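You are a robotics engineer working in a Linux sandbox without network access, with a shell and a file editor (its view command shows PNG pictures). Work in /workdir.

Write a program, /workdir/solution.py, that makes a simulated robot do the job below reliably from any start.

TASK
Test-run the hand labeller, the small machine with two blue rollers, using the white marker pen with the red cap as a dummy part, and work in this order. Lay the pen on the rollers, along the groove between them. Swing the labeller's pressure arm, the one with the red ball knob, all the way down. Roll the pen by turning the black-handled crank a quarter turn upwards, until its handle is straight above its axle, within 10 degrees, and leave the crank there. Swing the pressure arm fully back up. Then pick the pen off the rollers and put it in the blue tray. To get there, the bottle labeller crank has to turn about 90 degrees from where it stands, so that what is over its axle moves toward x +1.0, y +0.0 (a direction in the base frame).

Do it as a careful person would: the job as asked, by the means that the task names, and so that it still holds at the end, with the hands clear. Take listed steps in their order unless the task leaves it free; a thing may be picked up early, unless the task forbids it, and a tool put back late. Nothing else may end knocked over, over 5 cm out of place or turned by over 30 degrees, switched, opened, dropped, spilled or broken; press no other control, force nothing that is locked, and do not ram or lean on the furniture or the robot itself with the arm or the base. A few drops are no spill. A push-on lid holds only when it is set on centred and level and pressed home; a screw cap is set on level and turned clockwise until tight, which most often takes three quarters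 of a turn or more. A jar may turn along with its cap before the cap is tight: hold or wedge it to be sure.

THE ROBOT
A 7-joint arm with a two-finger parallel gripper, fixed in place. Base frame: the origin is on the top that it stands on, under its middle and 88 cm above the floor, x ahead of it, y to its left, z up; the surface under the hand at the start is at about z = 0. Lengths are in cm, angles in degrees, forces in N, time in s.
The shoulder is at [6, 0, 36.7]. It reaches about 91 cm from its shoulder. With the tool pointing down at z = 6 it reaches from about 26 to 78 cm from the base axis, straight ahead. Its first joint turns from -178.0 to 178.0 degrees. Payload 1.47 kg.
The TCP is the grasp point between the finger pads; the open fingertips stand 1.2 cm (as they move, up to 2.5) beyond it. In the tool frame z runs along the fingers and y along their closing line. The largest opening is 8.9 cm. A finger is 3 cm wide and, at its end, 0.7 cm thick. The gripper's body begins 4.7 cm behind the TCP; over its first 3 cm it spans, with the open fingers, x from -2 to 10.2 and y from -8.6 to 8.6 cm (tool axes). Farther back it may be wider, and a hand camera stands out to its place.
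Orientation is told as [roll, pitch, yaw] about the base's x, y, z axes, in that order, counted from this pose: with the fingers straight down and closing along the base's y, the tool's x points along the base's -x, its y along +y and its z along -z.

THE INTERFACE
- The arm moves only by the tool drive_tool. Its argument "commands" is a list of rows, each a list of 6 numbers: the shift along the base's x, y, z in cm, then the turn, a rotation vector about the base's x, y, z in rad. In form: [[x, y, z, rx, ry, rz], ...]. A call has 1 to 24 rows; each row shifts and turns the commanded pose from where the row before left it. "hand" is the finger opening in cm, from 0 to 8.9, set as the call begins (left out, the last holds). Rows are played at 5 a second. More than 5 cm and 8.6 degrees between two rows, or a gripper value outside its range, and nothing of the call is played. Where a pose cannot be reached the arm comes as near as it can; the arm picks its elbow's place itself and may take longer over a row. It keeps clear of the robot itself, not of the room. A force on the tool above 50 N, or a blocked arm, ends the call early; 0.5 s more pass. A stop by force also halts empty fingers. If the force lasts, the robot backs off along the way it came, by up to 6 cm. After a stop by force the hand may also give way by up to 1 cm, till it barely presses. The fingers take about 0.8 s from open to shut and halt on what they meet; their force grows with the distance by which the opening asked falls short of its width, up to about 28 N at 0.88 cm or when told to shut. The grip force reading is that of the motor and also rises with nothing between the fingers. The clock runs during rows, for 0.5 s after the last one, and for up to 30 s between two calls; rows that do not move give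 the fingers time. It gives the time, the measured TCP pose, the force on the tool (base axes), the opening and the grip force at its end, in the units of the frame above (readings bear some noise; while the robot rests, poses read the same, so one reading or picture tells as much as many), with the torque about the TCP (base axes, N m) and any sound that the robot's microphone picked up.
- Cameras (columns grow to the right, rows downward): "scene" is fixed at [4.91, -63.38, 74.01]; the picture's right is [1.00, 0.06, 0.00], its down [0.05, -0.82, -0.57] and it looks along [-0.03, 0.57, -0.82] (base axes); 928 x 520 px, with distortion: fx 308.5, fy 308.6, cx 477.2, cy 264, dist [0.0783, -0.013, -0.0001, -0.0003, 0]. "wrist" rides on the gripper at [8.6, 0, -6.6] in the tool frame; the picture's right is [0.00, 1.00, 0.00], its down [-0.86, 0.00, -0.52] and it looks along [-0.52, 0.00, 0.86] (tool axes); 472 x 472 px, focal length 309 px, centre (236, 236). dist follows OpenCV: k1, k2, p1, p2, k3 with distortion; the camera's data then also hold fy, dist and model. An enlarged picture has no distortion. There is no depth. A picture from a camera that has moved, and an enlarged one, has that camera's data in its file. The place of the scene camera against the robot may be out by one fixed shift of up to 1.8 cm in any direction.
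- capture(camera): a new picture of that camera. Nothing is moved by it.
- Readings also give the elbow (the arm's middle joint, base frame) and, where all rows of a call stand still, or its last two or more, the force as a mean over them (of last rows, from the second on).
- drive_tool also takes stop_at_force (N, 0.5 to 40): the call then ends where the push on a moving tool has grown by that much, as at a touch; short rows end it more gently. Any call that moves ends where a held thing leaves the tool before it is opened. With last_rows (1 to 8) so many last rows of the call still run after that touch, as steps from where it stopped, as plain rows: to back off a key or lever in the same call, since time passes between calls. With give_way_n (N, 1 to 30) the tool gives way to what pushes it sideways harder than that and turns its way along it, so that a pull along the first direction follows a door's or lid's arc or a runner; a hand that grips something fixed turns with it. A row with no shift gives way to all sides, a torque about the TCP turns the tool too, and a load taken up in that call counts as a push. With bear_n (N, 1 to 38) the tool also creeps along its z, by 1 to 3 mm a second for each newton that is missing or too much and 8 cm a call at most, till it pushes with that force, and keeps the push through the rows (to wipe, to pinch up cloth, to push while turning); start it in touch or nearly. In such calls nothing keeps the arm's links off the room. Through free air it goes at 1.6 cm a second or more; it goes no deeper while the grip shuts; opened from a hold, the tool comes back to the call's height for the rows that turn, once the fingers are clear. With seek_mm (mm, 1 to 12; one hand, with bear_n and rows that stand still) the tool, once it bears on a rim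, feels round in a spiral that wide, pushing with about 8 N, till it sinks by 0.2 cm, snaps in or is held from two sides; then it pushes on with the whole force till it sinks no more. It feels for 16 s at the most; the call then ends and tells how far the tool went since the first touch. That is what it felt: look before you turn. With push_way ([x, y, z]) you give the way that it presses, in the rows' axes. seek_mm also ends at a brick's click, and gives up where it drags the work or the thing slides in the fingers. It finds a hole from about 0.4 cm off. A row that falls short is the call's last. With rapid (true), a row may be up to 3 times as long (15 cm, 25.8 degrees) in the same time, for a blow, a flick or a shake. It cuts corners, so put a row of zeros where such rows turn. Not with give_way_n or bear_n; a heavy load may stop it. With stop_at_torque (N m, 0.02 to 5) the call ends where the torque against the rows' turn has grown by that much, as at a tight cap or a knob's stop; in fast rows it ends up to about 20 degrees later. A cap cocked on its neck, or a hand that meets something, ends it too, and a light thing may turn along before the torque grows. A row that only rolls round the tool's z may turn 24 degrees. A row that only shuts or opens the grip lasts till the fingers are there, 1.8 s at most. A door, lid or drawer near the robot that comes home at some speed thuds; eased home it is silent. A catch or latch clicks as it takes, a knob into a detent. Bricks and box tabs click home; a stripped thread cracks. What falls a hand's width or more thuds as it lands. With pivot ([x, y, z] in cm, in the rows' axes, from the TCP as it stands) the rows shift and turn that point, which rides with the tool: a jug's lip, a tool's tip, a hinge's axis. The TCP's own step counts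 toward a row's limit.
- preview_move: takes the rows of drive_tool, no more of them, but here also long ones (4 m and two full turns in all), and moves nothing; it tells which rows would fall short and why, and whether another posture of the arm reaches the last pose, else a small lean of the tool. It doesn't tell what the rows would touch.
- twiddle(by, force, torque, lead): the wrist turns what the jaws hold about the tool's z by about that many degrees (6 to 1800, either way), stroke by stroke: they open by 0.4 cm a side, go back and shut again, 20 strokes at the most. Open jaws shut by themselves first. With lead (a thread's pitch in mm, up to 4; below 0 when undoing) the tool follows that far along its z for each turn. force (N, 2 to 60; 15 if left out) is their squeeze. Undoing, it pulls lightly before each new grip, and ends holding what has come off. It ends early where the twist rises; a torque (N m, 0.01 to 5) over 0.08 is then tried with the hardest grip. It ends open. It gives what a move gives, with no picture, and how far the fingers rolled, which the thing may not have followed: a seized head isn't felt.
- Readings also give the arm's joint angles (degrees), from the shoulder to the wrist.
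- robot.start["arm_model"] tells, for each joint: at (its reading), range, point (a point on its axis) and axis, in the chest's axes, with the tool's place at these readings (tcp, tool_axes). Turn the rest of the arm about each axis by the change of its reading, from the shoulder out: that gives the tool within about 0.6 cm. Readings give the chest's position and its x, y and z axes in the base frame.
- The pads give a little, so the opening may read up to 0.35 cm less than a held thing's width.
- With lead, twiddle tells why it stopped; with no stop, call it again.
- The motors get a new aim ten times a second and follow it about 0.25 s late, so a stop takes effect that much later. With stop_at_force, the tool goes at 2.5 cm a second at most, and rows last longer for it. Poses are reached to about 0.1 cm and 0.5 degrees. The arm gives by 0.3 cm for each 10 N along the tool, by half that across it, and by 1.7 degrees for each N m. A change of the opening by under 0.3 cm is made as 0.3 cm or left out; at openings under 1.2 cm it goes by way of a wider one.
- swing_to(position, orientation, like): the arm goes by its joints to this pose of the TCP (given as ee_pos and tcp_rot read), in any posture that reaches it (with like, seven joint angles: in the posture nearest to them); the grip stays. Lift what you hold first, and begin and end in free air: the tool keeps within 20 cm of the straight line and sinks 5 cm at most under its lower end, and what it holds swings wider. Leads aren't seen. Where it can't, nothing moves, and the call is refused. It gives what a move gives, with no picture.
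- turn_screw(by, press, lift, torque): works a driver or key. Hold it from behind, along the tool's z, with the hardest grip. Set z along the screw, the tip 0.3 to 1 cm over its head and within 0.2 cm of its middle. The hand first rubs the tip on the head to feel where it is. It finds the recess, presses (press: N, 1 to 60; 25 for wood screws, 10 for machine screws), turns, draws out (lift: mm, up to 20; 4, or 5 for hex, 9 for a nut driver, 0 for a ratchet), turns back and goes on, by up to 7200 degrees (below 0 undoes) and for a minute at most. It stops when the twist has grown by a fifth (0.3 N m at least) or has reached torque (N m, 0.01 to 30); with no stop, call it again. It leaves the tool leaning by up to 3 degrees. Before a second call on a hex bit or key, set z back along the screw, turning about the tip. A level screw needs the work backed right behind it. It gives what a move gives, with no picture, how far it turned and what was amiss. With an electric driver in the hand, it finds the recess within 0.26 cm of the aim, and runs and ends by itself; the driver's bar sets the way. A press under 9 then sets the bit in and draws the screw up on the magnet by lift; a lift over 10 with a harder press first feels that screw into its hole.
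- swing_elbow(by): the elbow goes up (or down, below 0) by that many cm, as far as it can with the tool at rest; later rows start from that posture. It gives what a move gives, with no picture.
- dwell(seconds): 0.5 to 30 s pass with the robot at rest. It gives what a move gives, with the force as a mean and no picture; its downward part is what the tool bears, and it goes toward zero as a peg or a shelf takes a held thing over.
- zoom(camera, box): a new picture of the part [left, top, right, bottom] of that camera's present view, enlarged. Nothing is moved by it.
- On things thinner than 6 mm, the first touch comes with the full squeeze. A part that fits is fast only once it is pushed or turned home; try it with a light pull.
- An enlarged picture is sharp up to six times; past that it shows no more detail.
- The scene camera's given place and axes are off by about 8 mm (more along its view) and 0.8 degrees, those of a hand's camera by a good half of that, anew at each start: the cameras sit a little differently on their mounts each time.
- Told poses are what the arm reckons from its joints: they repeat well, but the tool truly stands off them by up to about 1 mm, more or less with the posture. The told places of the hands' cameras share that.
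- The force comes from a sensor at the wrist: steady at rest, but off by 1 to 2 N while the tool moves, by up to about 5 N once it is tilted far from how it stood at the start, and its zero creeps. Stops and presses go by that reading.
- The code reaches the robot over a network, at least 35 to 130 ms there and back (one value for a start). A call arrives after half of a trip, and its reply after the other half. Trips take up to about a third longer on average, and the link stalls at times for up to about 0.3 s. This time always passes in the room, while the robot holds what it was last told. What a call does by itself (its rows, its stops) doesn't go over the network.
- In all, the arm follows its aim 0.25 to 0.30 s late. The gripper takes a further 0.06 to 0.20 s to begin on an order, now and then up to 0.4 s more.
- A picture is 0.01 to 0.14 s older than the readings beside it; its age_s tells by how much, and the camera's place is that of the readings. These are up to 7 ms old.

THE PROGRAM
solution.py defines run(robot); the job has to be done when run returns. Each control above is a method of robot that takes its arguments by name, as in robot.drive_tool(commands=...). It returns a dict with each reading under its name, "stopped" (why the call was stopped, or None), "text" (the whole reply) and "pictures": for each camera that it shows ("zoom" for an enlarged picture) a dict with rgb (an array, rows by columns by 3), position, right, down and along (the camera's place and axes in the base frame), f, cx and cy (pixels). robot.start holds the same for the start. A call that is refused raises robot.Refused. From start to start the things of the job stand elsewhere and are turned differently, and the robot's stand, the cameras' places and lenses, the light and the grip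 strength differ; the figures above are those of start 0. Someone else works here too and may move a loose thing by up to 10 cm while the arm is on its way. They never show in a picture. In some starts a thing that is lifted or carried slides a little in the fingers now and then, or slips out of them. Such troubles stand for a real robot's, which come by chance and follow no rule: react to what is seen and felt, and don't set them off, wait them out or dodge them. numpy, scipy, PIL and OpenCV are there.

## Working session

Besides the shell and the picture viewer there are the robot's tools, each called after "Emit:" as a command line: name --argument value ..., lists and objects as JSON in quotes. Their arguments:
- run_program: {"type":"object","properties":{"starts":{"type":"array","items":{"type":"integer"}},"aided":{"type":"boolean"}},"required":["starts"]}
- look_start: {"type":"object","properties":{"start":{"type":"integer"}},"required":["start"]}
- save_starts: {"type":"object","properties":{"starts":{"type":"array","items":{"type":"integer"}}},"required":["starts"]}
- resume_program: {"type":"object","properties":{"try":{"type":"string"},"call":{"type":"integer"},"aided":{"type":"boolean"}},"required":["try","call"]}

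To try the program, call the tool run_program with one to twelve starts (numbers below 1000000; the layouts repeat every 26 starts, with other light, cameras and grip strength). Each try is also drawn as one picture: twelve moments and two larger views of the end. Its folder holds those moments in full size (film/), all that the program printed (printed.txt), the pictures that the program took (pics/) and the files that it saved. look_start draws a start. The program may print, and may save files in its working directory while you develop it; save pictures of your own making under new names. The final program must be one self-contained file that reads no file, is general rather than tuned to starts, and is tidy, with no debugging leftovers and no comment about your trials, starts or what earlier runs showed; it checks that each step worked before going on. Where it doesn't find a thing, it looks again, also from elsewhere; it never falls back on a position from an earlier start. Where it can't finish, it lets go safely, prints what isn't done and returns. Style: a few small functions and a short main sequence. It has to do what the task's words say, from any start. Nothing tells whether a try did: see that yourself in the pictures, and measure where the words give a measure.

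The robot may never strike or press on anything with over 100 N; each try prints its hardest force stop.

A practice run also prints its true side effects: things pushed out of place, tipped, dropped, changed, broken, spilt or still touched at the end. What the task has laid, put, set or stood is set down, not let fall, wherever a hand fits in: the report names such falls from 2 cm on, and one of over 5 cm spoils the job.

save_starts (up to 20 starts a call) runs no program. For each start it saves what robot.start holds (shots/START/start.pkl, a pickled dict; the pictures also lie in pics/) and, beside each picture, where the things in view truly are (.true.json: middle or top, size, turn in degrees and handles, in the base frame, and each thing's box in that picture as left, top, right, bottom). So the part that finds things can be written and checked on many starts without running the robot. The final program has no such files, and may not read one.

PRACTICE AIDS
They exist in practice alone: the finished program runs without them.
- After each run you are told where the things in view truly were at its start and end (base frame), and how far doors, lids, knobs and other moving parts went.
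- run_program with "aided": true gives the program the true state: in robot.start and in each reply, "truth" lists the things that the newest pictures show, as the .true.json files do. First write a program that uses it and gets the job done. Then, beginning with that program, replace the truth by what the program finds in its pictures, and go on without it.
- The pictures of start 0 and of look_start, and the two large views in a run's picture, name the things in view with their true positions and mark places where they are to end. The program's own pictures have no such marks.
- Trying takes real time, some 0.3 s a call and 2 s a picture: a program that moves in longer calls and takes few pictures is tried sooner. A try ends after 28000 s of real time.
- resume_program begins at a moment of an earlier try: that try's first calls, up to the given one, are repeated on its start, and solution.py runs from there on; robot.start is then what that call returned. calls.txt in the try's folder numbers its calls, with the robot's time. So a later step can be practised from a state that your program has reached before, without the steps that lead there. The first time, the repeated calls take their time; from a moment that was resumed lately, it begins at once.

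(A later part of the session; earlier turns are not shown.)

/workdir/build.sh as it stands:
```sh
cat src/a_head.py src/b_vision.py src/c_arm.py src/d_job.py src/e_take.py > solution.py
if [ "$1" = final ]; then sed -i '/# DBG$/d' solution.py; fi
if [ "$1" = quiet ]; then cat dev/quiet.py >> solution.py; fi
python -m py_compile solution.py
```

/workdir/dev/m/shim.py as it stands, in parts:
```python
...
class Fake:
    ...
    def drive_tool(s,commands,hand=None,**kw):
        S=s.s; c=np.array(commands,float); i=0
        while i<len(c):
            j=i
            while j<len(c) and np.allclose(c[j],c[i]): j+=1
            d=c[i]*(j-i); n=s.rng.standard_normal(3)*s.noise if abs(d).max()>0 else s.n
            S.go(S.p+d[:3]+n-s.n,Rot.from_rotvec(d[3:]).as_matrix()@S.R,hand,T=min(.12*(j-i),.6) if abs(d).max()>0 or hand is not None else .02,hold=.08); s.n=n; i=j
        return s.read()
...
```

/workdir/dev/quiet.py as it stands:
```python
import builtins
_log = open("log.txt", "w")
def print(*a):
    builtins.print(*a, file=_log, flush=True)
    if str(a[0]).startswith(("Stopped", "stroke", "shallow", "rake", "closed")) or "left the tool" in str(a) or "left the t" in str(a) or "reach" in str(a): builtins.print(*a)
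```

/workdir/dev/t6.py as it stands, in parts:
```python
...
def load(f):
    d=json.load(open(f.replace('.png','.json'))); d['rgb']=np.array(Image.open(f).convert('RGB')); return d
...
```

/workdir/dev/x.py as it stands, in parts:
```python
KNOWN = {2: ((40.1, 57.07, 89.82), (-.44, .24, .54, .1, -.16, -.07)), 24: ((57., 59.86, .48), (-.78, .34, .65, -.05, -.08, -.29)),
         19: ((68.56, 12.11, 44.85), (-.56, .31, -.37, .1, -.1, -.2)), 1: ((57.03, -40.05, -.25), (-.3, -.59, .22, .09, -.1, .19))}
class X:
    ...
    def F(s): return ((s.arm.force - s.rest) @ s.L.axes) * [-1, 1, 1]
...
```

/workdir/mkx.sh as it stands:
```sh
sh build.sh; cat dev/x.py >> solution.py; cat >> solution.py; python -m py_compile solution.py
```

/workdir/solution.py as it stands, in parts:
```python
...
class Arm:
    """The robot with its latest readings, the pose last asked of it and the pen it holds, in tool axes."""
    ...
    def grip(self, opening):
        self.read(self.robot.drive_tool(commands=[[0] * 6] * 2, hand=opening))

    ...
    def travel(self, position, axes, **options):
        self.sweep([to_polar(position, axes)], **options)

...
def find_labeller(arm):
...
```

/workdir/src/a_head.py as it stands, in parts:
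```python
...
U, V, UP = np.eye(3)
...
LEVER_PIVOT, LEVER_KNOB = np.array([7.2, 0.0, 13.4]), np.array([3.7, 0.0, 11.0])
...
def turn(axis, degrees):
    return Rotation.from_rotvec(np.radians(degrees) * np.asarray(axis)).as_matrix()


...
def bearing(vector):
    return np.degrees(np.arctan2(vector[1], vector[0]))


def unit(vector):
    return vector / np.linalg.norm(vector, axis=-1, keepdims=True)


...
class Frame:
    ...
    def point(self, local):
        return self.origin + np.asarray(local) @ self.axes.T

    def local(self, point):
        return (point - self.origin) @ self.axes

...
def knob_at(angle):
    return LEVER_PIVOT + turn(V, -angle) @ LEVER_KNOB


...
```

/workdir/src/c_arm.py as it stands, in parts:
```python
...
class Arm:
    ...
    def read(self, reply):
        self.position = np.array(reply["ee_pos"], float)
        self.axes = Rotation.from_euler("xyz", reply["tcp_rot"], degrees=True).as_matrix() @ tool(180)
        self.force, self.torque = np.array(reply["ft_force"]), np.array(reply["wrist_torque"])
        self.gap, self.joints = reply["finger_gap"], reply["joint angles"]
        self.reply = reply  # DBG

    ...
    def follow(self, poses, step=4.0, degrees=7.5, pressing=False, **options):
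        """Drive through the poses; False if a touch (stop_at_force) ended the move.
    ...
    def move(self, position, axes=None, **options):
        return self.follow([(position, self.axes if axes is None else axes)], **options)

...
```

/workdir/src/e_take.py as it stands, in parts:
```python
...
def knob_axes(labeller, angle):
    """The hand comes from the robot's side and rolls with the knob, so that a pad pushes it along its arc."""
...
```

View /tmp/a.png

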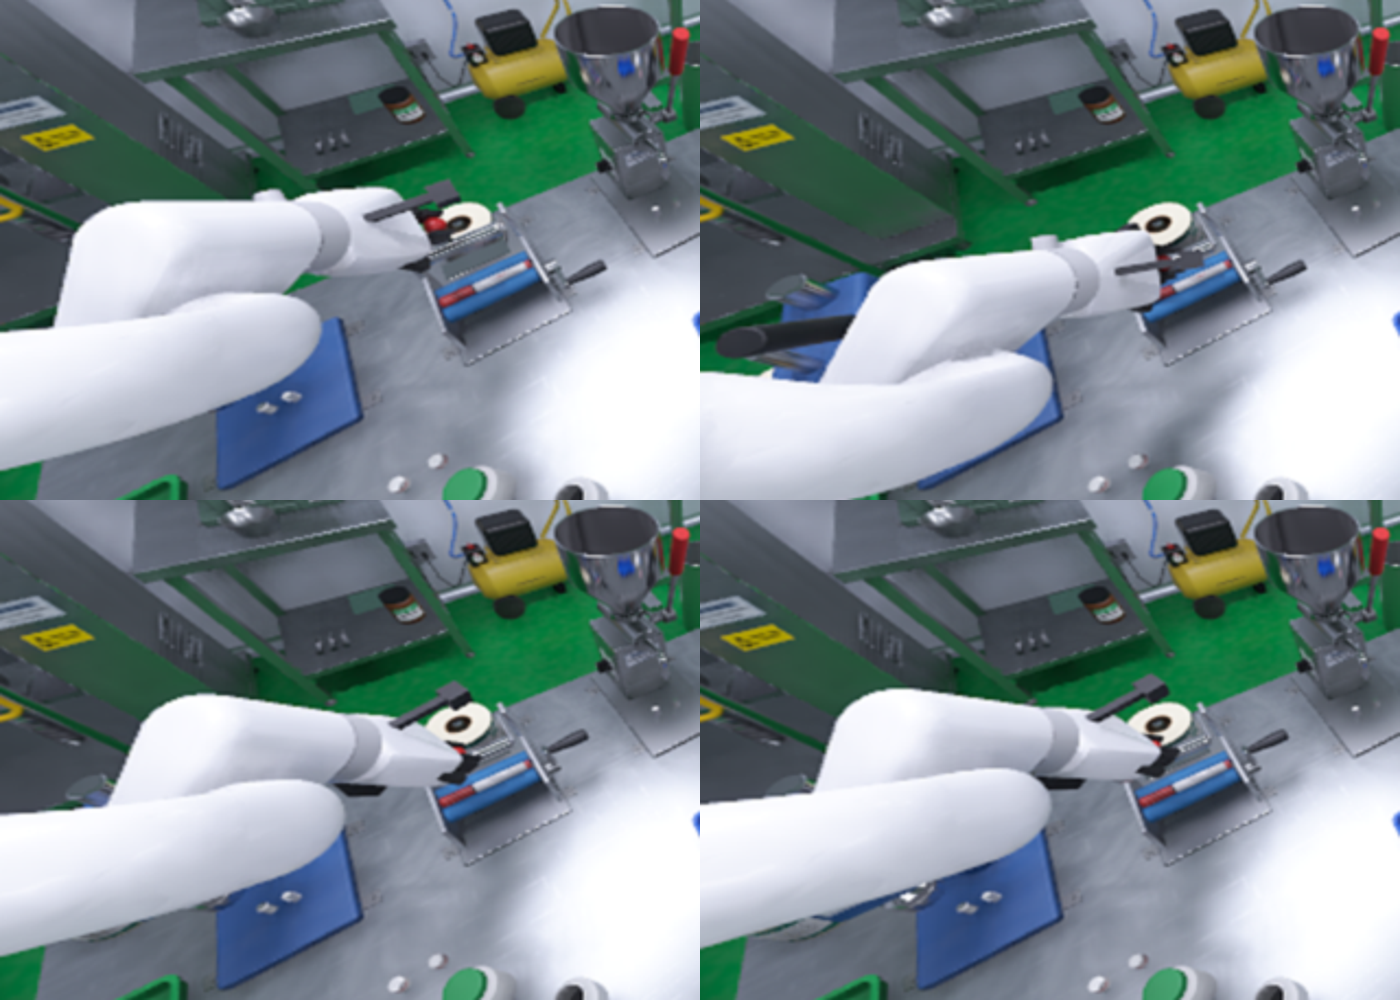

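```bash
cd /workdir && ls shots | head -40; python - <<E
import json,glob,pickle
seen=set()
for f in sorted(glob.glob('shots/*/pics/*.true.json')):
    d=json.load(open(f))
    L=d if isinstance(d,list) else d.get('things',d)
    for t in L:
        if isinstance(t,dict) and ('crimper' in t['name'] or 'filler' in t['name']):
            k=(t['name'],str(t.get('centre')))
            if k not in seen:
                seen.add(k); print(f, {a:b for a,b in t.items() if a not in('box',)})
s=pickle.load(open('shots/1/start.pkl','rb'))
print(s['arm_model'])
E
```

```text
0
1
10
11
12
13
14
15
16
17
18
19
2
20
21
22
23
24
25
3
4
5
6
7
8
9
shots/0/pics/000_scene.true.json {'name': 'vial crimper lever', 'centre': [52.8, -17.4, 30.0], 'handles': [[49.8, -17.4, 34.3]], 'moves': 'turns', 'axis': [0.0, -1.0, 0.0], 'pivot': [59.0, -17.4, 21.1], 'now': -0.0, 'shut_open': [0.0, 70.0]}
shots/10/pics/000_scene.true.json {'name': 'vial crimper ram', 'centre': [54.5, -11.0, 16.6], 'moves': 'slides', 'axis': [0.0, 0.0, -1.0], 'now': -0.0, 'shut_open': [0.0, 4.5]}
shots/16/pics/000_scene.true.json {'name': 'syrup filler lever', 'centre': [60.1, -35.9, 26.6], 'handles': [[58.5, -34.3, 32.8]], 'moves': 'turns', 'axis': [-0.71, -0.71, 0.0], 'pivot': [63.4, -39.2, 14.0], 'now': -0.0, 'shut_open': [0.0, 60.0]}
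shots/2/pics/000_scene.true.json {'name': 'vial crimper lever', 'centre': [17.4, 52.8, 30.0], 'handles': [[17.4, 49.8, 34.3]], 'moves': 'turns', 'axis': [1.0, 0.0, 0.0], 'pivot': [17.4, 59.0, 21.1], 'now': -0.0, 'shut_open': [0.0, 70.0]}
shots/2/pics/000_scene.true.json {'name': 'vial crimper ram', 'centre': [11.0, 54.5, 16.6], 'moves': 'slides', 'axis': [0.0, 0.0, -1.0], 'now': -0.0, 'shut_open': [0.0, 4.5]}
shots/24/pics/000_scene.true.json {'name': 'syrup filler lever', 'centre': [67.9, 17.1, 26.6], 'handles': [[65.7, 17.1, 32.8]], 'moves': 'turns', 'axis': [0.0, -1.0, 0.0], 'pivot': [72.5, 17.1, 14.0], 'now': -0.0, 'shut_open': [0.0, 60.0]}
{'at': [-66.98, -1.79, 0.74, 102.15, 0.02, 79.64, 113.75], 'range': [[-175.0, 175.0], [-116.0, 118.0], [-175.0, 175.0], [-3.0, 181.0], [-175.0, 175.0], [-95.0, 178.0], [-175.0, 175.0]], 'point': [[6.0, 0.0, 0.0], [6.0, 0.0, 0.0], [5.64, 0.84, 29.29], [7.76, -3.96, 29.45], [21.89, -36.07, 30.92], [21.89, -36.07, 30.92], [24.95, -43.03, 21.22]], 'axis': [[0.0, 0.0, 1.0], [0.9204, 0.391, 0.0], [-0.0122, 0.0288, 0.9995], [0.9153, 0.4028, -0.0004], [0.3961, -0.9004, -0.1799], [0.9153, 0.4027, 0.0], [0.0, 0.0, -1.0]], 'slides': [False, False, False, False, False, False, False], 'tcp': [24.95, -43.03, 6.24], 'tool_axes': [[-1.0, 0.0, 0.0], [0.0, 1.0, 0.0], [0.0, 0.0, -1.0]]}
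```

```bash
cd /workdir && sh mkx.sh <<E
KNOWN[0] = ((57.08, -39.99, 0.32), (-0.53, -0.2, 0.04, 0.06, -0.04, 0.03))
def run(robot):
    x = X(robot, 0); arm, L = x.arm, x.L
    in_pads = np.array([-0.3, 0.0, 0.4])
    def pose(angle, back=0):
        axes = knob_axes(L, angle)
        return L.point(knob_at(angle)) - axes @ (in_pads + back * UP), axes
    print(pose(0)[1][:, 2])
    for a in range(80, 0, -5):
        try:
            arm.move(*pose(a), pressing=True, step=.5)
        except Trouble as t:
            print(arm.reply['text']); break
        print(a, (arm.position - pose(a)[0]).round(2), (arm.force @ L.axes).round(1), arm.torque, arm.joints)
        if a in (50, 35): robot.capture(camera='scene')
E
```

```text
(no output)
```

Emit:
resume_program --try "063_start3" --call 70

```text
start 3: the program ran to its end; ended at 133 s after 6 calls; force stops 0; side effects: labeller arm is still touched; picture: runs/064_start3/film.png
truly, at the start (base frame, cm): marker pen middle [31.1, -41.4, 0.9], turned -59.0 degrees; bottle labeller rollers top [57.0, -40.0, 6.7], turned -90.0 degrees; bottle labeller pressure arm middle [64.2, -40.0, 20.6], turned to -0.0 degrees (shut 0.0, open 85.0); bottle labeller crank middle [54.0, -43.8, 6.0], turned to 90.0 degrees (shut 0.0, open 360.0); catch tray middle [24.4, -73.8, 2.5], turned -93.0 degrees; vial crimper lever middle [52.8, -17.4, 30.0], turned to -0.0 degrees (shut 0.0, open 70.0); bottle cap middle [28.0, -30.0, 9.3], turned -61.0 degrees; bottle cap middle [20.0, -21.0, 9.3], turned 155.0 degrees; pill bottle middle [28.0, -30.0, 4.9], turned -61.0 degrees; vial crimper ram middle [54.5, -11.0, 16.6], slid to -0.0 (shut 0.0, open 4.5); pill bottle middle [20.0, -39.0, 4.9], turned -40.0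 degrees; desiccant canister middle [36.0, -25.4, 1.0], turned 16.0 degrees; pill bottle middle [20.0, -21.0, 4.9], turned 155.0 degrees; desiccant canister middle [36.1, -20.9, 1.0], turned -162.0 degrees; desiccant canister middle [35.8, -16.5, 1.0], turned -107.0 degrees; bottle labeller idle roller middle [59.1, -40.0, 6.0], turned to 0.0 degrees (shut 0.0, open 360.0)
truly, at the end (base frame, cm): marker pen middle [56.9, -40.0, 6.9], turned 90.0 degrees; bottle labeller rollers top [57.0, -40.0, 6.7], turned -90.0 degrees; bottle labeller pressure arm middle [57.2, -40.0, 15.0], turned to 76.8 degrees (shut 0.0, open 85.0); bottle labeller crank middle [54.9, -43.8, 6.9], turned to 182.3 degrees (shut 0.0, open 360.0); catch tray middle [24.4, -73.8, 2.5], turned -93.0 degrees; bottle labeller idle roller middle [59.1, -40.0, 6.0], turned to -91.4 degrees (shut 0.0, open 360.0); label roll middle [71.5, -40.0, 5.0], turned 144.0 degrees; vial crimper lever middle [52.8, -17.4, 30.0], turned to -0.0 degrees (shut 0.0, open 70.0); bottle cap middle [28.0, -30.0, 9.3], turned -61.0 degrees; desiccant canister middle [36.0, -25.4, 1.0], turned 16.0 degrees; pill bottle middle [28.0, -30.0, 4.9], turned -61.0 degrees; desiccant canister middle [36.1, -20.9, 1.0], turned -162.0 degrees; syrup filler stroke dial middle [70.5, -66.9, 9.0], turned to 90.0 degrees (shut 0.0, open 180.0); desiccant canister middle [35.8, -16.5, 1.0], turned -107.0 degrees; pill bottle middle [20.0, -39.0, 4.9], turned -40.0 degrees
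truly, parts that move: bottle labeller pressure arm turns from 0 (shut) to 85 (open) degrees: -0 at the start, -0 to 85 on the way, 76.8 at the end; bottle labeller crank turns from 0 (shut) to 360 (open) degrees: 90 at the start, 90 to 182.3 on the way, 182.3 at the end; vial crimper lever turns from 0 (shut) to 70 (open) degrees: -0 at the start, -0 to -0 on the way, -0 at the end; vial crimper ram slides from 0 (shut) to 45 (open) mm: -0 at the start, -0 to -0 on the way, -0 at the end; bottle labeller idle roller turns from 0 (shut) to 360 (open) degrees: 0 at the start, -91.4 to 0 on the way, -91.4 at the end; syrup filler stroke dial turns from 0 (shut) to 180 (open) degrees: 90 at the start, 90 to 90 on the way, 90 at the end; syrup filler lever turns from 0 (shut) to 60 (open) degrees: -0 at the start, -0 to -0 on the way, -0 at the end
[ 0.40783864 -0.40330829 -0.81915204]
80 [-0.5   0.03 -1.03] [ -4.6  -1.5 -11.3] [-0.07 -0.24 -0.07] [-28.9, 27.8, -9.1, 122.4, 14.2, -3.7, 58.7]
75 [-1.02  0.08 -1.85] [ -8.6  -1.4 -18.6] [-0.04 -0.09 -0.18] [-28.1, 27.7, -10.2, 122.1, 12.3, -2.4, 56.5]
70 [-1.34  0.15 -2.11] [-14.6   2.6 -21.3] [ 0.    0.   -0.17] [-26.6, 27.1, -11.9, 121.3, 10.1, -0.2, 54.6]
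65 [-1.7   0.23 -2.2 ] [-19.8   5.4 -18. ] [ 0.05  0.08 -0.19] [-24.7, 26.6, -13.9, 120.7, 8.0, 1.5, 53.4]
   stop: stopped in row 4: the arm was blocked (hand o [ 54.1  -39.81  19.92] [-2.1  0.6 -2.2]
time: 133.3
ee_pos: [54.1, -39.81, 19.92]
tcp_rot: [-23.9, 21.5, 82.9]
ft_force: [-2.1, 0.6, -2.2]
wrist_torque: [-0.08, -0.31, 0.06]
finger_gap: 2.56
finger_force: 24.6
joint angles: [-24.8, 26.3, -14.0, 120.0, 6.2, 3.1, 50.8]
elbow: [21.4, -8.51, 60.72]
joints allow a turn about the tool's z of: [170.0, -280.0]
chest position: [0.0, 0.0, 36.69]
chest axes: [[1.0, 0.0001, 0.0], [-0.0001, 1.0, 0.0], [0.0, 0.0, 1.0]]
stops so far: 2
stopped in row 4: the arm was blocked (hand on something outside); the commanded pose is now the measured one
```

```bash
cd /workdir && cat > /tmp/hdr.py <<E
KNOWN[0] = ((57.08, -39.99, 0.32), (-0.53, -0.2, 0.04, 0.06, -0.04, 0.03))
def setup(robot):
    global arm, L, pose, reached, show
    x = X(robot, 0); arm, L = x.arm, x.L
    in_pads = np.array([-0.3, 0.0, 0.4])
    def pose(angle, back=0):
        axes = knob_axes(L, angle)
        return L.point(knob_at(angle)) - axes @ (in_pads + back * UP), axes
    def reached():
        spoke = L.local(arm.position + arm.axes @ in_pads) - LEVER_PIVOT
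        return bearing(spoke[[0, 2]]) - bearing(LEVER_KNOB[[0, 2]])
    def show(*a):
        r = reached(); spoke = L.local(arm.position + arm.axes @ in_pads) - LEVER_PIVOT
        rad = unit(spoke * [1, 0, 1]); tan = np.cross(V, rad); F = arm.force @ L.axes
        print(*a, 'at %.1f rad %.2f v %.2f | Ft %.1f Fr %.1f Fv %.1f | gap %.2f' % (r, np.hypot(*spoke[[0, 2]]) - 11.6, spoke[1], F @ tan, F @ rad, F[1], arm.gap), arm.joints, arm.reply['time'], (arm.reply['stopped'] or '')[:70])
E
(cat /tmp/hdr.py; cat <<E
def run(robot):
    setup(robot)
    for i in range(12):
        a = reached()
        if a < 8: break
        try:
            arm.follow([pose(b) for b in np.linspace(a, max(a - 26, -14), 10)[1:]])
        except Trouble as t:
            pass
        show(round(a - 26))
E
) | sh mkx.sh
```

```text
(no output)
```

Emit:
resume_program --try "063_start3" --call 70

```text
start 3: the program ran to its end; ended at 167 s after 13 calls; force stops 0; side effects: labeller arm is still touched; picture: runs/065_start3/film.png
truly, at the start (base frame, cm): marker pen middle [31.1, -41.4, 0.9], turned -59.0 degrees; bottle labeller rollers top [57.0, -40.0, 6.7], turned -90.0 degrees; bottle labeller pressure arm middle [64.2, -40.0, 20.6], turned to -0.0 degrees (shut 0.0, open 85.0); bottle labeller crank middle [54.0, -43.8, 6.0], turned to 90.0 degrees (shut 0.0, open 360.0); catch tray middle [24.4, -73.8, 2.5], turned -93.0 degrees; vial crimper lever middle [52.8, -17.4, 30.0], turned to -0.0 degrees (shut 0.0, open 70.0); bottle cap middle [28.0, -30.0, 9.3], turned -61.0 degrees; bottle cap middle [20.0, -21.0, 9.3], turned 155.0 degrees; pill bottle middle [28.0, -30.0, 4.9], turned -61.0 degrees; vial crimper ram middle [54.5, -11.0, 16.6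], slid to -0.0 (shut 0.0, open 4.5); pill bottle middle [20.0, -39.0, 4.9], turned -40.0 degrees; desiccant canister middle [36.0, -25.4, 1.0], turned 16.0 degrees; pill bottle middle [20.0, -21.0, 4.9], turned 155.0 degrees; desiccant canister middle [36.1, -20.9, 1.0], turned -162.0 degrees; desiccant canister middle [35.8, -16.5, 1.0], turned -107.0 degrees; bottle labeller idle roller middle [59.1, -40.0, 6.0], turned to 0.0 degrees (shut 0.0, open 360.0)
truly, at the end (base frame, cm): marker pen middle [56.9, -40.0, 6.9], turned 90.0 degrees; bottle labeller rollers top [57.0, -40.0, 6.7], turned -90.0 degrees; bottle labeller pressure arm middle [57.3, -40.0, 15.4], turned to 73.3 degrees (shut 0.0, open 85.0); bottle labeller crank middle [54.9, -43.8, 6.9], turned to 182.3 degrees (shut 0.0, open 360.0); catch tray middle [24.4, -73.8, 2.5], turned -93.0 degrees; bottle labeller idle roller middle [59.1, -40.0, 6.0], turned to -91.4 degrees (shut 0.0, open 360.0); label roll middle [71.5, -40.0, 5.0], turned 144.0 degrees; vial crimper lever middle [52.8, -17.4, 30.0], turned to -0.0 degrees (shut 0.0, open 70.0); bottle cap middle [28.0, -30.0, 9.3], turned -61.0 degrees; desiccant canister middle [36.0, -25.4, 1.0], turned 16.0 degrees; pill bottle middle [28.0, -30.0, 4.9], turned -61.0 degrees; desiccant canister middle [36.1, -20.9, 1.0], turned -162.0 degrees; syrup filler stroke dial middle [70.5, -66.9, 9.0], turned to 90.0 degrees (shut 0.0, open 180.0); desiccant canister middle [35.8, -16.5, 1.0], turned -107.0 degrees; pill bottle middle [20.0, -39.0, 4.9], turned -40.0 degrees
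truly, parts that move: bottle labeller pressure arm turns from 0 (shut) to 85 (open) degrees: -0 at the start, -0 to 85 on the way, 73.3 at the end; bottle labeller crank turns from 0 (shut) to 360 (open) degrees: 90 at the start, 90 to 182.3 on the way, 182.3 at the end; vial crimper lever turns from 0 (shut) to 70 (open) degrees: -0 at the start, -0 to -0 on the way, -0 at the end; vial crimper ram slides from 0 (shut) to 45 (open) mm: -0 at the start, -0 to -0 on the way, -0 at the end; bottle labeller idle roller turns from 0 (shut) to 360 (open) degrees: 0 at the start, -91.4 to 0 on the way, -91.4 at the end; syrup filler stroke dial turns from 0 (shut) to 180 (open) degrees: 90 at the start, 90 to 90 on the way, 90 at the end
stopped in row 12: the arm was blocked (hand  [ 54.37 -39.68  20.21] [-1.3  0.2 -1.3]
50 at 75.6 rad 0.05 v 0.45 | Ft -1.8 Fr 0.4 Fv 0.2 | gap 2.56 [-22.7, 26.3, -16.0, 118.8, 4.3, 5.9, 45.6] 139.1 stopped in row 12: the arm was blocked (hand on something outside); th
   stop: stopped in row 12: the arm was blocked (hand  [ 54.39 -39.64  20.2 ] [-0.7 -0.4 -1.9]
50 at 75.6 rad 0.03 v 0.49 | Ft -2.0 Fr -0.4 Fv -0.4 | gap 2.56 [-22.4, 26.3, -16.2, 118.8, 4.9, 5.9, 44.8] 142.6 stopped in row 12: the arm was blocked (hand on something outside); th
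   stop: stopped in row 12: the arm was blocked (hand  [ 54.41 -39.66  20.22] [-1.9  1.1 -0.2]
50 at 75.5 rad 0.03 v 0.47 | Ft -1.2 Fr 1.5 Fv 1.1 | gap 2.56 [-22.3, 26.4, -16.3, 118.7, 5.6, 6.1, 44.1] 146.1 stopped in row 12: the arm was blocked (hand on something outside); th
   stop: stopped in row 12: the arm was blocked (hand  [ 54.44 -39.61  20.24] [-1.6  0.  -1.2]
49 at 75.3 rad 0.01 v 0.52 | Ft -1.9 Fr 0.7 Fv 0.0 | gap 2.56 [-21.7, 26.4, -16.8, 118.7, 6.1, 6.2, 43.7] 149.6 stopped in row 12: the arm was blocked (hand on something outside); th
   stop: stopped in row 12: the arm was blocked (hand  [ 54.47 -39.62  20.25] [-1.6  0.4 -1.2]
49 at 75.2 rad -0.01 v 0.51 | Ft -1.9 Fr 0.7 Fv 0.4 | gap 2.56 [-21.4, 26.5, -17.1, 118.4, 6.7, 6.5, 43.4] 153.2 stopped in row 12: the arm was blocked (hand on something outside); th
   stop: stopped in row 12: the arm was blocked (hand  [ 54.49 -39.61  20.27] [-1.8  1.2  0.4]
49 at 75.1 rad -0.01 v 0.52 | Ft -0.7 Fr 1.7 Fv 1.2 | gap 2.56 [-21.2, 26.5, -17.2, 118.5, 7.2, 6.3, 42.7] 156.7 stopped in row 12: the arm was blocked (hand on something outside); th
   stop: stopped in row 12: the arm was blocked (hand  [ 54.51 -39.59  20.26] [-1.6  1.  -0.5]
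49 at 75.0 rad -0.03 v 0.53 | Ft -1.3 Fr 1.1 Fv 1.0 | gap 2.56 [-20.3, 26.7, -18.1, 118.5, 7.5, 6.4, 42.7] 160.2 stopped in row 12: the arm was blocked (hand on something outside); th
   stop: stopped in row 12: the arm was blocked (hand  [ 54.52 -39.57  20.26] [-2.3  2.   0.7]
49 at 75.0 rad -0.04 v 0.56 | Ft -0.7 Fr 2.3 Fv 2.0 | gap 2.56 [-20.6, 26.6, -17.7, 118.5, 8.2, 6.4, 42.0] 163.7 stopped in row 12: the arm was blocked (hand on something outside); th
   stop: stopped in row 12: the arm was blocked (hand  [ 54.55 -39.58  20.28] [-2.1  1.  -0.5]
49 at 74.9 rad -0.06 v 0.55 | Ft -1.6 Fr 1.5 Fv 1.0 | gap 2.56 [-20.1, 26.7, -18.1, 118.4, 8.5, 6.5, 41.8] 167.2 stopped in row 12: the arm was blocked (hand on something outside); th
```

```bash
cd /workdir && cat >> /tmp/hdr.py <<E
import pickle
MODEL = {'at': [-66.98, -1.79, 0.74, 102.15, 0.02, 79.64, 113.75], 'point': [[6.0, 0.0, 0.0], [6.0, 0.0, 0.0], [5.64, 0.84, 29.29], [7.76, -3.96, 29.45], [21.89, -36.07, 30.92], [21.89, -36.07, 30.92], [24.95, -43.03, 21.22]], 'axis': [[0.0, 0.0, 1.0], [0.9204, 0.391, 0.0], [-0.0122, 0.0288, 0.9995], [0.9153, 0.4028, -0.0004], [0.3961, -0.9004, -0.1799], [0.9153, 0.4027, 0.0], [0.0, 0.0, -1.0]], 'tcp': [24.95, -43.03, 6.24]}
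def chain(q):
    P = np.array(MODEL['point'] + [MODEL['tcp']]); A = unit(np.array(MODEL['axis']))
    for i in range(7):
        R = turn(A[i], q[i] - MODEL['at'][i])
        P[i + 1:] = P[i] + (P[i + 1:] - P[i]) @ R.T; A[i + 1:] = A[i + 1:] @ R.T
    return P, A
def torques():
    P, A = chain(arm.joints)
    return (np.cross(A, P[7] - P[:7]) @ -arm.force / 100).round(1)
E
(cat /tmp/hdr.py; cat <<E
def run(robot):
    setup(robot)
    def p(a, inward):
        q, ax = pose(a); r = unit((knob_at(reached()) - LEVER_PIVOT))
        return q - inward * L.axes @ r, ax
    for i in range(22):
        a = reached()
        if a < 8: break
        try:
            arm.move(*p(a - 17, 1.5), step=.6, pressing=True)
        except Trouble as t:
            pass
        show(round(a - 17), torques())
    for i in range(16):
        a = reached()
        if a > 80: break
        try:
            arm.move(*p(a + 17, 0), step=.6, pressing=True)
        except Trouble as t:
            pass
        show(round(a + 17), torques())
E
) | sh mkx.sh
```

```text
(no output)
```

Emit:
resume_program --try "063_start3" --call 70

```text
start 3: the program ran to its end; ended at 185 s after 23 calls; force stops 0; side effects: labeller arm is still touched; picture: runs/066_start3/film.png
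truly, at the start (base frame, cm): marker pen middle [31.1, -41.4, 0.9], turned -59.0 degrees; bottle labeller rollers top [57.0, -40.0, 6.7], turned -90.0 degrees; bottle labeller pressure arm middle [64.2, -40.0, 20.6], turned to -0.0 degrees (shut 0.0, open 85.0); bottle labeller crank middle [54.0, -43.8, 6.0], turned to 90.0 degrees (shut 0.0, open 360.0); catch tray middle [24.4, -73.8, 2.5], turned -93.0 degrees; vial crimper lever middle [52.8, -17.4, 30.0], turned to -0.0 degrees (shut 0.0, open 70.0); bottle cap middle [28.0, -30.0, 9.3], turned -61.0 degrees; bottle cap middle [20.0, -21.0, 9.3], turned 155.0 degrees; pill bottle middle [28.0, -30.0, 4.9], turned -61.0 degrees; vial crimper ram middle [54.5, -11.0, 16.6], slid to -0.0 (shut 0.0, open 4.5); pill bottle middle [20.0, -39.0, 4.9], turned -40.0 degrees; desiccant canister middle [36.0, -25.4, 1.0], turned 16.0 degrees; pill bottle middle [20.0, -21.0, 4.9], turned 155.0 degrees; desiccant canister middle [36.1, -20.9, 1.0], turned -162.0 degrees; desiccant canister middle [35.8, -16.5, 1.0], turned -107.0 degrees; bottle labeller idle roller middle [59.1, -40.0, 6.0], turned to 0.0 degrees (shut 0.0, open 360.0)
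truly, at the end (base frame, cm): marker pen middle [56.9, -40.0, 6.9], turned 90.0 degrees; bottle labeller rollers top [57.0, -40.0, 6.7], turned -90.0 degrees; bottle labeller pressure arm middle [57.0, -40.0, 14.2], turned to 83.5 degrees (shut 0.0, open 85.0); bottle labeller crank middle [54.9, -43.8, 6.9], turned to 182.3 degrees (shut 0.0, open 360.0); catch tray middle [24.4, -73.8, 2.5], turned -93.0 degrees; bottle labeller idle roller middle [59.1, -40.0, 6.0], turned to -91.4 degrees (shut 0.0, open 360.0); label roll middle [71.5, -40.0, 5.0], turned 144.0 degrees; vial crimper lever middle [52.8, -17.4, 30.0], turned to -0.0 degrees (shut 0.0, open 70.0); desiccant canister middle [36.0, -25.4, 1.0], turned 16.0 degrees; bottle cap middle [28.0, -30.0, 9.3], turned -61.0 degrees; vial crimper ram middle [54.5, -11.0, 16.6], slid to -0.0 (shut 0.0, open 4.5); pill bottle middle [28.0, -30.0, 4.9], turned -61.0 degrees; desiccant canister middle [36.1, -20.9, 1.0], turned -162.0 degrees; syrup filler stroke dial middle [70.5, -66.9, 9.0], turned to 90.0 degrees (shut 0.0, open 180.0); desiccant canister middle [35.8, -16.5, 1.0], turned -107.0 degrees; pill bottle middle [20.0, -39.0, 4.9], turned -40.0 degrees
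truly, parts that move: bottle labeller pressure arm turns from 0 (shut) to 85 (open) degrees: -0 at the start, -0 to 85 on the way, 83.5 at the end; bottle labeller crank turns from 0 (shut) to 360 (open) degrees: 90 at the start, 90 to 182.3 on the way, 182.3 at the end; vial crimper lever turns from 0 (shut) to 70 (open) degrees: -0 at the start, -0 to -0 on the way, -0 at the end; vial crimper ram slides from 0 (shut) to 45 (open) mm: -0 at the start, -0 to -0 on the way, -0 at the end; bottle labeller idle roller turns from 0 (shut) to 360 (open) degrees: 0 at the start, -91.4 to 0 on the way, -91.4 at the end; syrup filler stroke dial turns from 0 (shut) to 180 (open) degrees: 90 at the start, 90 to 90 on the way, 90 at the end
s blocked (hand o [ 53.5  -39.95  18.4 ] [-1.5  0.2 -0.1]
68 [ 0.5 -0.3  0.5 -0.6 -0.1 -0.2 -0. ] at 85.2 rad -0.09 v 0.18 | Ft -0.7 Fr 1.3 Fv 0.2 | gap 2.56 [-21.7, 28.4, -16.2, 120.4, 15.5, 1.4, 50.5] 166.3 stopped in row 8: the arm was blocked (hand on something outside); the
   stop: stopped in row 8: the arm was blocked (hand o [ 53.51 -39.95  18.41] [-3.1  1.2  0.3]
68 [ 0.7 -0.4  0.6 -1.3 -0.1 -0.4 -0. ] at 85.2 rad -0.09 v 0.18 | Ft -1.0 Fr 3.0 Fv 1.2 | gap 2.56 [-21.3, 28.5, -16.6, 120.3, 15.8, 1.5, 50.4] 169.1 stopped in row 8: the arm was blocked (hand on something outside); the
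   stop: stopped in row 8: the arm was blocked (hand o [ 53.52 -39.95  18.42] [-2.7  1.4  1.1]
68 [ 0.4  0.1  0.4 -0.8 -0.1 -0.3  0. ] at 85.1 rad -0.10 v 0.18 | Ft -0.1 Fr 2.9 Fv 1.4 | gap 2.56 [-21.1, 28.5, -16.8, 120.3, 16.1, 1.6, 50.1] 171.8 stopped in row 8: the arm was blocked (hand on something outside); the
   stop: stopped in row 8: the arm was blocked (hand o [ 53.52 -39.95  18.43] [-1.2 -0.2 -0.2]
68 [ 0.6 -0.3  0.5 -0.5 -0.1 -0.1  0. ] at 85.1 rad -0.09 v 0.18 | Ft -0.7 Fr 1.0 Fv -0.2 | gap 2.56 [-21.8, 28.4, -16.1, 120.1, 16.5, 1.9, 49.3] 174.5 stopped in row 8: the arm was blocked (hand on something outside); the
   stop: stopped in row 8: the arm was blocked (hand o [ 53.55 -39.94  18.45] [-2.2  0.3 -0.2]
68 [ 0.7 -0.5  0.7 -1.  -0.1 -0.3  0. ] at 84.9 rad -0.11 v 0.19 | Ft -1.1 Fr 1.9 Fv 0.3 | gap 2.56 [-21.5, 28.4, -16.3, 120.3, 16.8, 1.5, 49.1] 177.2 stopped in row 8: the arm was blocked (hand on something outside); the
   stop: stopped in row 8: the arm was blocked (hand o [ 53.56 -39.94  18.46] [-2.7  0.8 -0.2]
68 [ 0.7 -0.6  0.6 -1.3 -0.1 -0.4 -0. ] at 84.9 rad -0.12 v 0.19 | Ft -1.3 Fr 2.4 Fv 0.8 | gap 2.56 [-21.1, 28.5, -16.6, 120.3, 17.1, 1.4, 48.9] 179.9 stopped in row 8: the arm was blocked (hand on something outside); the
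   stop: stopped in row 8: the arm was blocked (hand o [ 53.56 -39.94  18.47] [-2.9  1.4  0.1]
68 [ 0.5 -0.5  0.4 -1.3 -0.1 -0.5  0. ] at 84.8 rad -0.11 v 0.19 | Ft -1.1 Fr 2.7 Fv 1.4 | gap 2.56 [-20.7, 28.5, -17.0, 120.2, 17.4, 1.5, 48.8] 182.6 stopped in row 8: the arm was blocked (hand on something outside); the
   stop: stopped in row 8: the arm was blocked (hand o [ 53.57 -39.94  18.48] [-2.5  1.5  0.1]
68 [ 0.3 -0.5  0.2 -1.2 -0.1 -0.4 -0. ] at 84.7 rad -0.12 v 0.19 | Ft -0.9 Fr 2.3 Fv 1.5 | gap 2.56 [-20.5, 28.6, -17.2, 120.2, 17.7, 1.6, 48.6] 185.3 stopped in row 8: the arm was blocked (hand on something outside); the
```

```bash
cd /workdir && cut -c1-170 runs/066_start3/printed.txt | head -8; cut -c1-170 runs/065_start3/printed.txt | head -8
(cat /tmp/hdr.py; cat <<E
def run(robot):
    setup(robot)
    for i in range(6):
        a = reached()
        if a < 8: break
        way = unit(pose(a - 10)[0] - pose(a)[0])
        twist = Rotation.from_matrix(pose(a - 10)[1] @ arm.axes.T).as_rotvec()
        r = robot.drive_tool(commands=[[0, 0, 0, *(twist / 6)]] * 6, bear_n=38, push_way=way.tolist())
        arm.read(r)
        show(torques()[[0, 1, 3]])
        if i == 0: print(r['text'][-400:])
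E
) | sh mkx.sh
```

```text
   stop: stopped in row 8: the arm was blocked (hand o [ 53.43 -39.93  18.24] [-2.5  0.9 -0.5]
69 [ 0.6 -0.8  0.5 -1.3 -0.1 -0.5 -0. ] at 86.1 rad -0.09 v 0.20 | Ft -1.4 Fr 2.1 Fv 0.9 | gap 2.56 [-23.9, 28.1, -14.7, 120.8, 9.9, 0.9, 55.4] 128.3 stopped in row 8: th
   stop: stopped in row 8: the arm was blocked (hand o [ 53.44 -39.93  18.25] [-1.8  0.9 -0.4]
69 [ 0.3 -0.6  0.2 -1.  -0.  -0.4 -0. ] at 86.0 rad -0.09 v 0.20 | Ft -1.1 Fr 1.5 Fv 0.9 | gap 2.56 [-24.0, 28.1, -14.5, 120.7, 10.4, 1.1, 55.0] 131.0 stopped in row 8: t
   stop: stopped in row 8: the arm was blocked (hand o [ 53.44 -39.93  18.26] [-3.1  1.1 -0.3]
69 [ 0.7 -0.8  0.6 -1.5 -0.1 -0.6  0. ] at 86.0 rad -0.09 v 0.20 | Ft -1.5 Fr 2.7 Fv 1.1 | gap 2.56 [-23.3, 28.2, -15.2, 120.7, 10.7, 1.1, 54.9] 133.8 stopped in row 8: t
   stop: stopped in row 8: the arm was blocked (hand o [ 53.45 -39.94  18.27] [-2.3  1.1  0. ]
69 [ 0.4 -0.5  0.3 -1.1 -0.1 -0.4  0. ] at 85.9 rad -0.09 v 0.19 | Ft -0.9 Fr 2.1 Fv 1.1 | gap 2.56 [-23.4, 28.2, -15.0, 120.6, 11.3, 1.3, 54.4] 136.5 stopped in row 8: t
   stop: stopped in row 10: the arm was blocked (hand  [ 54.16 -39.78  19.92] [-2.   0.6 -2.1]
60 at 77.2 rad 0.05 v 0.35 | Ft -2.8 Fr 0.6 Fv 0.6 | gap 2.56 [-24.7, 26.3, -14.0, 120.1, 6.0, 3.0, 50.6] 128.7 stopped in row 10: the arm was blocked (hand on something 
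   stop: stopped in row 11: the arm was blocked (hand  [ 54.29 -39.69  20.11] [-2.8  1.8 -0.1]
51 at 76.2 rad 0.06 v 0.44 | Ft -1.6 Fr 2.3 Fv 1.8 | gap 2.56 [-23.6, 26.3, -15.3, 119.1, 3.4, 5.4, 47.1] 132.0 stopped in row 11: the arm was blocked (hand on something 
   stop: stopped in row 12: the arm was blocked (hand  [ 54.31 -39.65  20.11] [-2.5  0.8 -0.7]
50 at 76.2 rad 0.05 v 0.48 | Ft -1.9 Fr 1.7 Fv 0.8 | gap 2.56 [-22.6, 26.4, -16.2, 118.9, 3.5, 5.8, 46.4] 135.6 stopped in row 12: the arm was blocked (hand on something 
   stop: stopped in row 12: the arm was blocked (hand  [ 54.37 -39.68  20.21] [-1.3  0.2 -1.3]
50 at 75.6 rad 0.05 v 0.45 | Ft -1.8 Fr 0.4 Fv 0.2 | gap 2.56 [-22.7, 26.3, -16.0, 118.8, 4.3, 5.9, 45.6] 139.1 stopped in row 12: the arm was blocked (hand on something 
```

Emit:
resume_program --try "063_start3" --call 70

```text
start 3: the program ran to its end; ended at 138 s after 7 calls; force stops 0; side effects: labeller arm is still touched; picture: runs/067_start3/film.png
truly, at the start (base frame, cm): marker pen middle [31.1, -41.4, 0.9], turned -59.0 degrees; bottle labeller rollers top [57.0, -40.0, 6.7], turned -90.0 degrees; bottle labeller pressure arm middle [64.2, -40.0, 20.6], turned to -0.0 degrees (shut 0.0, open 85.0); bottle labeller crank middle [54.0, -43.8, 6.0], turned to 90.0 degrees (shut 0.0, open 360.0); catch tray middle [24.4, -73.8, 2.5], turned -93.0 degrees; vial crimper lever middle [52.8, -17.4, 30.0], turned to -0.0 degrees (shut 0.0, open 70.0); bottle cap middle [28.0, -30.0, 9.3], turned -61.0 degrees; bottle cap middle [20.0, -21.0, 9.3], turned 155.0 degrees; pill bottle middle [28.0, -30.0, 4.9], turned -61.0 degrees; vial crimper ram middle [54.5, -11.0, 16.6], slid to -0.0 (shut 0.0, open 4.5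); pill bottle middle [20.0, -39.0, 4.9], turned -40.0 degrees; desiccant canister middle [36.0, -25.4, 1.0], turned 16.0 degrees; pill bottle middle [20.0, -21.0, 4.9], turned 155.0 degrees; desiccant canister middle [36.1, -20.9, 1.0], turned -162.0 degrees; desiccant canister middle [35.8, -16.5, 1.0], turned -107.0 degrees; bottle labeller idle roller middle [59.1, -40.0, 6.0], turned to 0.0 degrees (shut 0.0, open 360.0)
truly, at the end (base frame, cm): marker pen middle [56.9, -40.0, 6.9], turned 90.0 degrees; bottle labeller rollers top [57.0, -40.0, 6.7], turned -90.0 degrees; bottle labeller pressure arm middle [57.8, -40.0, 16.7], turned to 62.6 degrees (shut 0.0, open 85.0); bottle labeller crank middle [54.9, -43.8, 6.9], turned to 182.3 degrees (shut 0.0, open 360.0); catch tray middle [24.4, -73.8, 2.5], turned -93.0 degrees; bottle labeller idle roller middle [59.1, -40.0, 6.0], turned to -91.4 degrees (shut 0.0, open 360.0); label roll middle [71.5, -40.0, 5.0], turned 144.0 degrees; vial crimper ram middle [54.5, -11.0, 16.6], slid to -0.0 (shut 0.0, open 4.5); bottle cap middle [28.0, -30.0, 9.3], turned -61.0 degrees; desiccant canister middle [36.0, -25.4, 1.0], turned 16.0 degrees; syrup filler stroke dial middle [70.5, -66.9, 9.0], turned to 90.0 degrees (shut 0.0, open 180.0); desiccant canister middle [36.1, -20.9, 1.0], turned -162.0 degrees; pill bottle middle [28.0, -30.0, 4.9], turned -61.0 degrees; desiccant canister middle [35.8, -16.5, 1.0], turned -107.0 degrees; pill bottle middle [20.0, -39.0, 4.9], turned -40.0 degrees
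truly, parts that move: bottle labeller pressure arm turns from 0 (shut) to 85 (open) degrees: -0 at the start, -0 to 85 on the way, 62.6 at the end; bottle labeller crank turns from 0 (shut) to 360 (open) degrees: 90 at the start, 90 to 182.3 on the way, 182.3 at the end; vial crimper lever turns from 0 (shut) to 70 (open) degrees: -0 at the start, -0 to -0 on the way, -0 at the end; vial crimper ram slides from 0 (shut) to 45 (open) mm: -0 at the start, -0 to -0 on the way, -0 at the end; bottle labeller idle roller turns from 0 (shut) to 360 (open) degrees: 0 at the start, -91.4 to 0 on the way, -91.4 at the end; syrup filler stroke dial turns from 0 (shut) to 180 (open) degrees: 90 at the start, 90 to 90 on the way, 90 at the end
[  4.6 -15.7 -14.3] at 81.5 rad 0.06 v 0.09 | Ft -25.7 Fr -0.3 Fv 0.1 | gap 2.56 [-25.5, 27.1, -12.8, 121.2, 12.2, -0.2, 57.7] 127.4 
t: [-29.1, 16.2, 70.7]
ft_force: [-11.4, 0.0, -23.0]
wrist_torque: [-0.09, 0.05, -0.11]
finger_gap: 2.56
finger_force: 24.7
joint angles: [-25.5, 27.1, -12.8, 121.2, 12.2, -0.2, 57.7]
elbow: [21.68, -8.82, 60.5]
joints allow a turn about the tool's z of: [160.0, -300.0]
chest position: [0.0, -0.01, 36.69]
chest axes: [[1.0, 0.0, -0.0004], [0.0, 1.0, 0.0003], [0.0004, -0.0003, 1.0]]
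stops so far: 1
[  4.5 -14.5 -15.7] at 71.7 rad 0.26 v 0.17 | Ft -25.6 Fr 2.1 Fv 5.0 | gap 2.52 [-25.7, 25.6, -12.3, 120.7, 10.8, 0.3, 55.2] 129.3 
[ 0.4 -1.4 -1.7] at 65.8 rad 0.31 v 0.32 | Ft -2.7 Fr 0.4 Fv 0.8 | gap 2.56 [-24.8, 25.0, -13.3, 119.4, 7.2, 2.5, 51.0] 131.6 stopped in row 6: the arm was blocked (hand on something outside); the
[  7.1 -10.5 -15.3] at 65.3 rad 0.27 v 0.39 | Ft -25.7 Fr 11.4 Fv 6.6 | gap 2.56 [-22.0, 25.3, -16.3, 117.7, 4.4, 6.3, 50.2] 133.5 
[ 0.3 -1.1 -1.2] at 63.2 rad 0.35 v 0.41 | Ft -1.9 Fr -0.4 Fv 0.3 | gap 2.56 [-22.7, 25.0, -15.5, 118.2, 4.4, 4.6, 48.4] 135.8 stopped in row 6: the arm was blocked (hand on something outside); the
[  7.8  -8.6 -15. ] at 62.8 rad 0.29 v 0.42 | Ft -26.0 Fr 15.5 Fv 8.1 | gap 2.56 [-21.0, 25.4, -17.2, 116.8, 3.5, 7.5, 49.1] 137.6
```

```bash
cd /workdir && python - <<E
import json,glob
for s in range(26):
    out={}
    for f in sorted(glob.glob(f'shots/{s}/pics/*.true.json')):
        d=json.load(open(f))
        L=d if isinstance(d,list) else d.get('things',d)
        for t in L:
            if 'rollers' in t['name']: out=(t.get('top') or t.get('centre'),t.get('turn') or t.get('yaw'))
    print(s,out, end=' | ')
E
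cat > /tmp/probe.py <<E
import builtins
_log = open("log.txt", "w")
def print(*a): builtins.print(*a, file=_log, flush=True)
E
sh build.sh; cat /tmp/probe.py >> solution.py; cat >> solution.py <<E
def run(robot):
    arm = Arm(robot); L = find_labeller(arm)
    in_pads = np.array([-0.3, 0.0, 0.4])
    def pose(angle, back=0):
        axes = knob_axes(L, angle)
        return L.point(knob_at(angle)) - axes @ (in_pads + back * UP), axes
    arm.travel(L.point([-12, 0, 31]), knob_axes(L, 0), hand=5.5)
    arm.follow([pose(0, 8), pose(0)], step=2.5); arm.grip(0)
    arm.follow([pose(a) for a in np.linspace(0, 45, 16)], pressing=True)
    spoke = L.local(arm.position + arm.axes @ in_pads) - LEVER_PIVOT
    print('FRICTION', round(arm.force @ L.axes @ np.cross(V, unit(spoke)), 1), L.origin.round(), round(L.yaw), arm.reply['finger_force'])
    arm.move(arm.position, arm.aim[1], pressing=True, step=0.5); arm.grip(5.5)
E
```

```text
0 ([57.0, -40.0, 6.7], -90.0) | 1 ([57.0, -40.0, 6.7], -90.0) | 2 ([40.0, 57.0, 6.7], 0.0) | 3 ([57.0, -40.0, 6.7], -90.0) | 4 ([57.0, -40.0, 6.7], -90.0) | 5 ([57.0, -40.0, 6.7], -90.0) | 6 ([57.0, -40.0, 6.7], -90.0) | 7 ([57.0, -40.0, 6.7], -90.0) | 8 ([82.7, 2.1, 6.7], -135.0) | 9 ([57.0, -40.0, 6.7], -90.0) | 10 ([57.0, -40.0, 6.7], -90.0) | 11 ([57.0, -40.0, 6.7], -90.0) | 12 ([57.0, -40.0, 6.7], -90.0) | 13 ([57.0, -40.0, 6.7], -90.0) | 14 ([57.0, -40.0, 6.7], -90.0) | 15 ([57.0, -40.0, 6.7], -90.0) | 16 ([82.7, 2.1, 6.7], -135.0) | 17 ([57.0, -40.0, 6.7], -90.0) | 18 ([57.0, -40.0, 6.7], -90.0) | 19 ([68.6, 12.0, 6.7], -45.0) | 20 ([57.0, -40.0, 6.7], -90.0) | 21 ([57.0, -40.0, 6.7], -90.0) | 22 ([57.0, -40.0, 6.7], -90.0) | 23 ([57.0, -40.0, 6.7], -90.0) | 24 ([57.0, 60.0, 6.7], -90.0) | 25 ([57.0, -40.0, 6.7], -90.0) | 
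```

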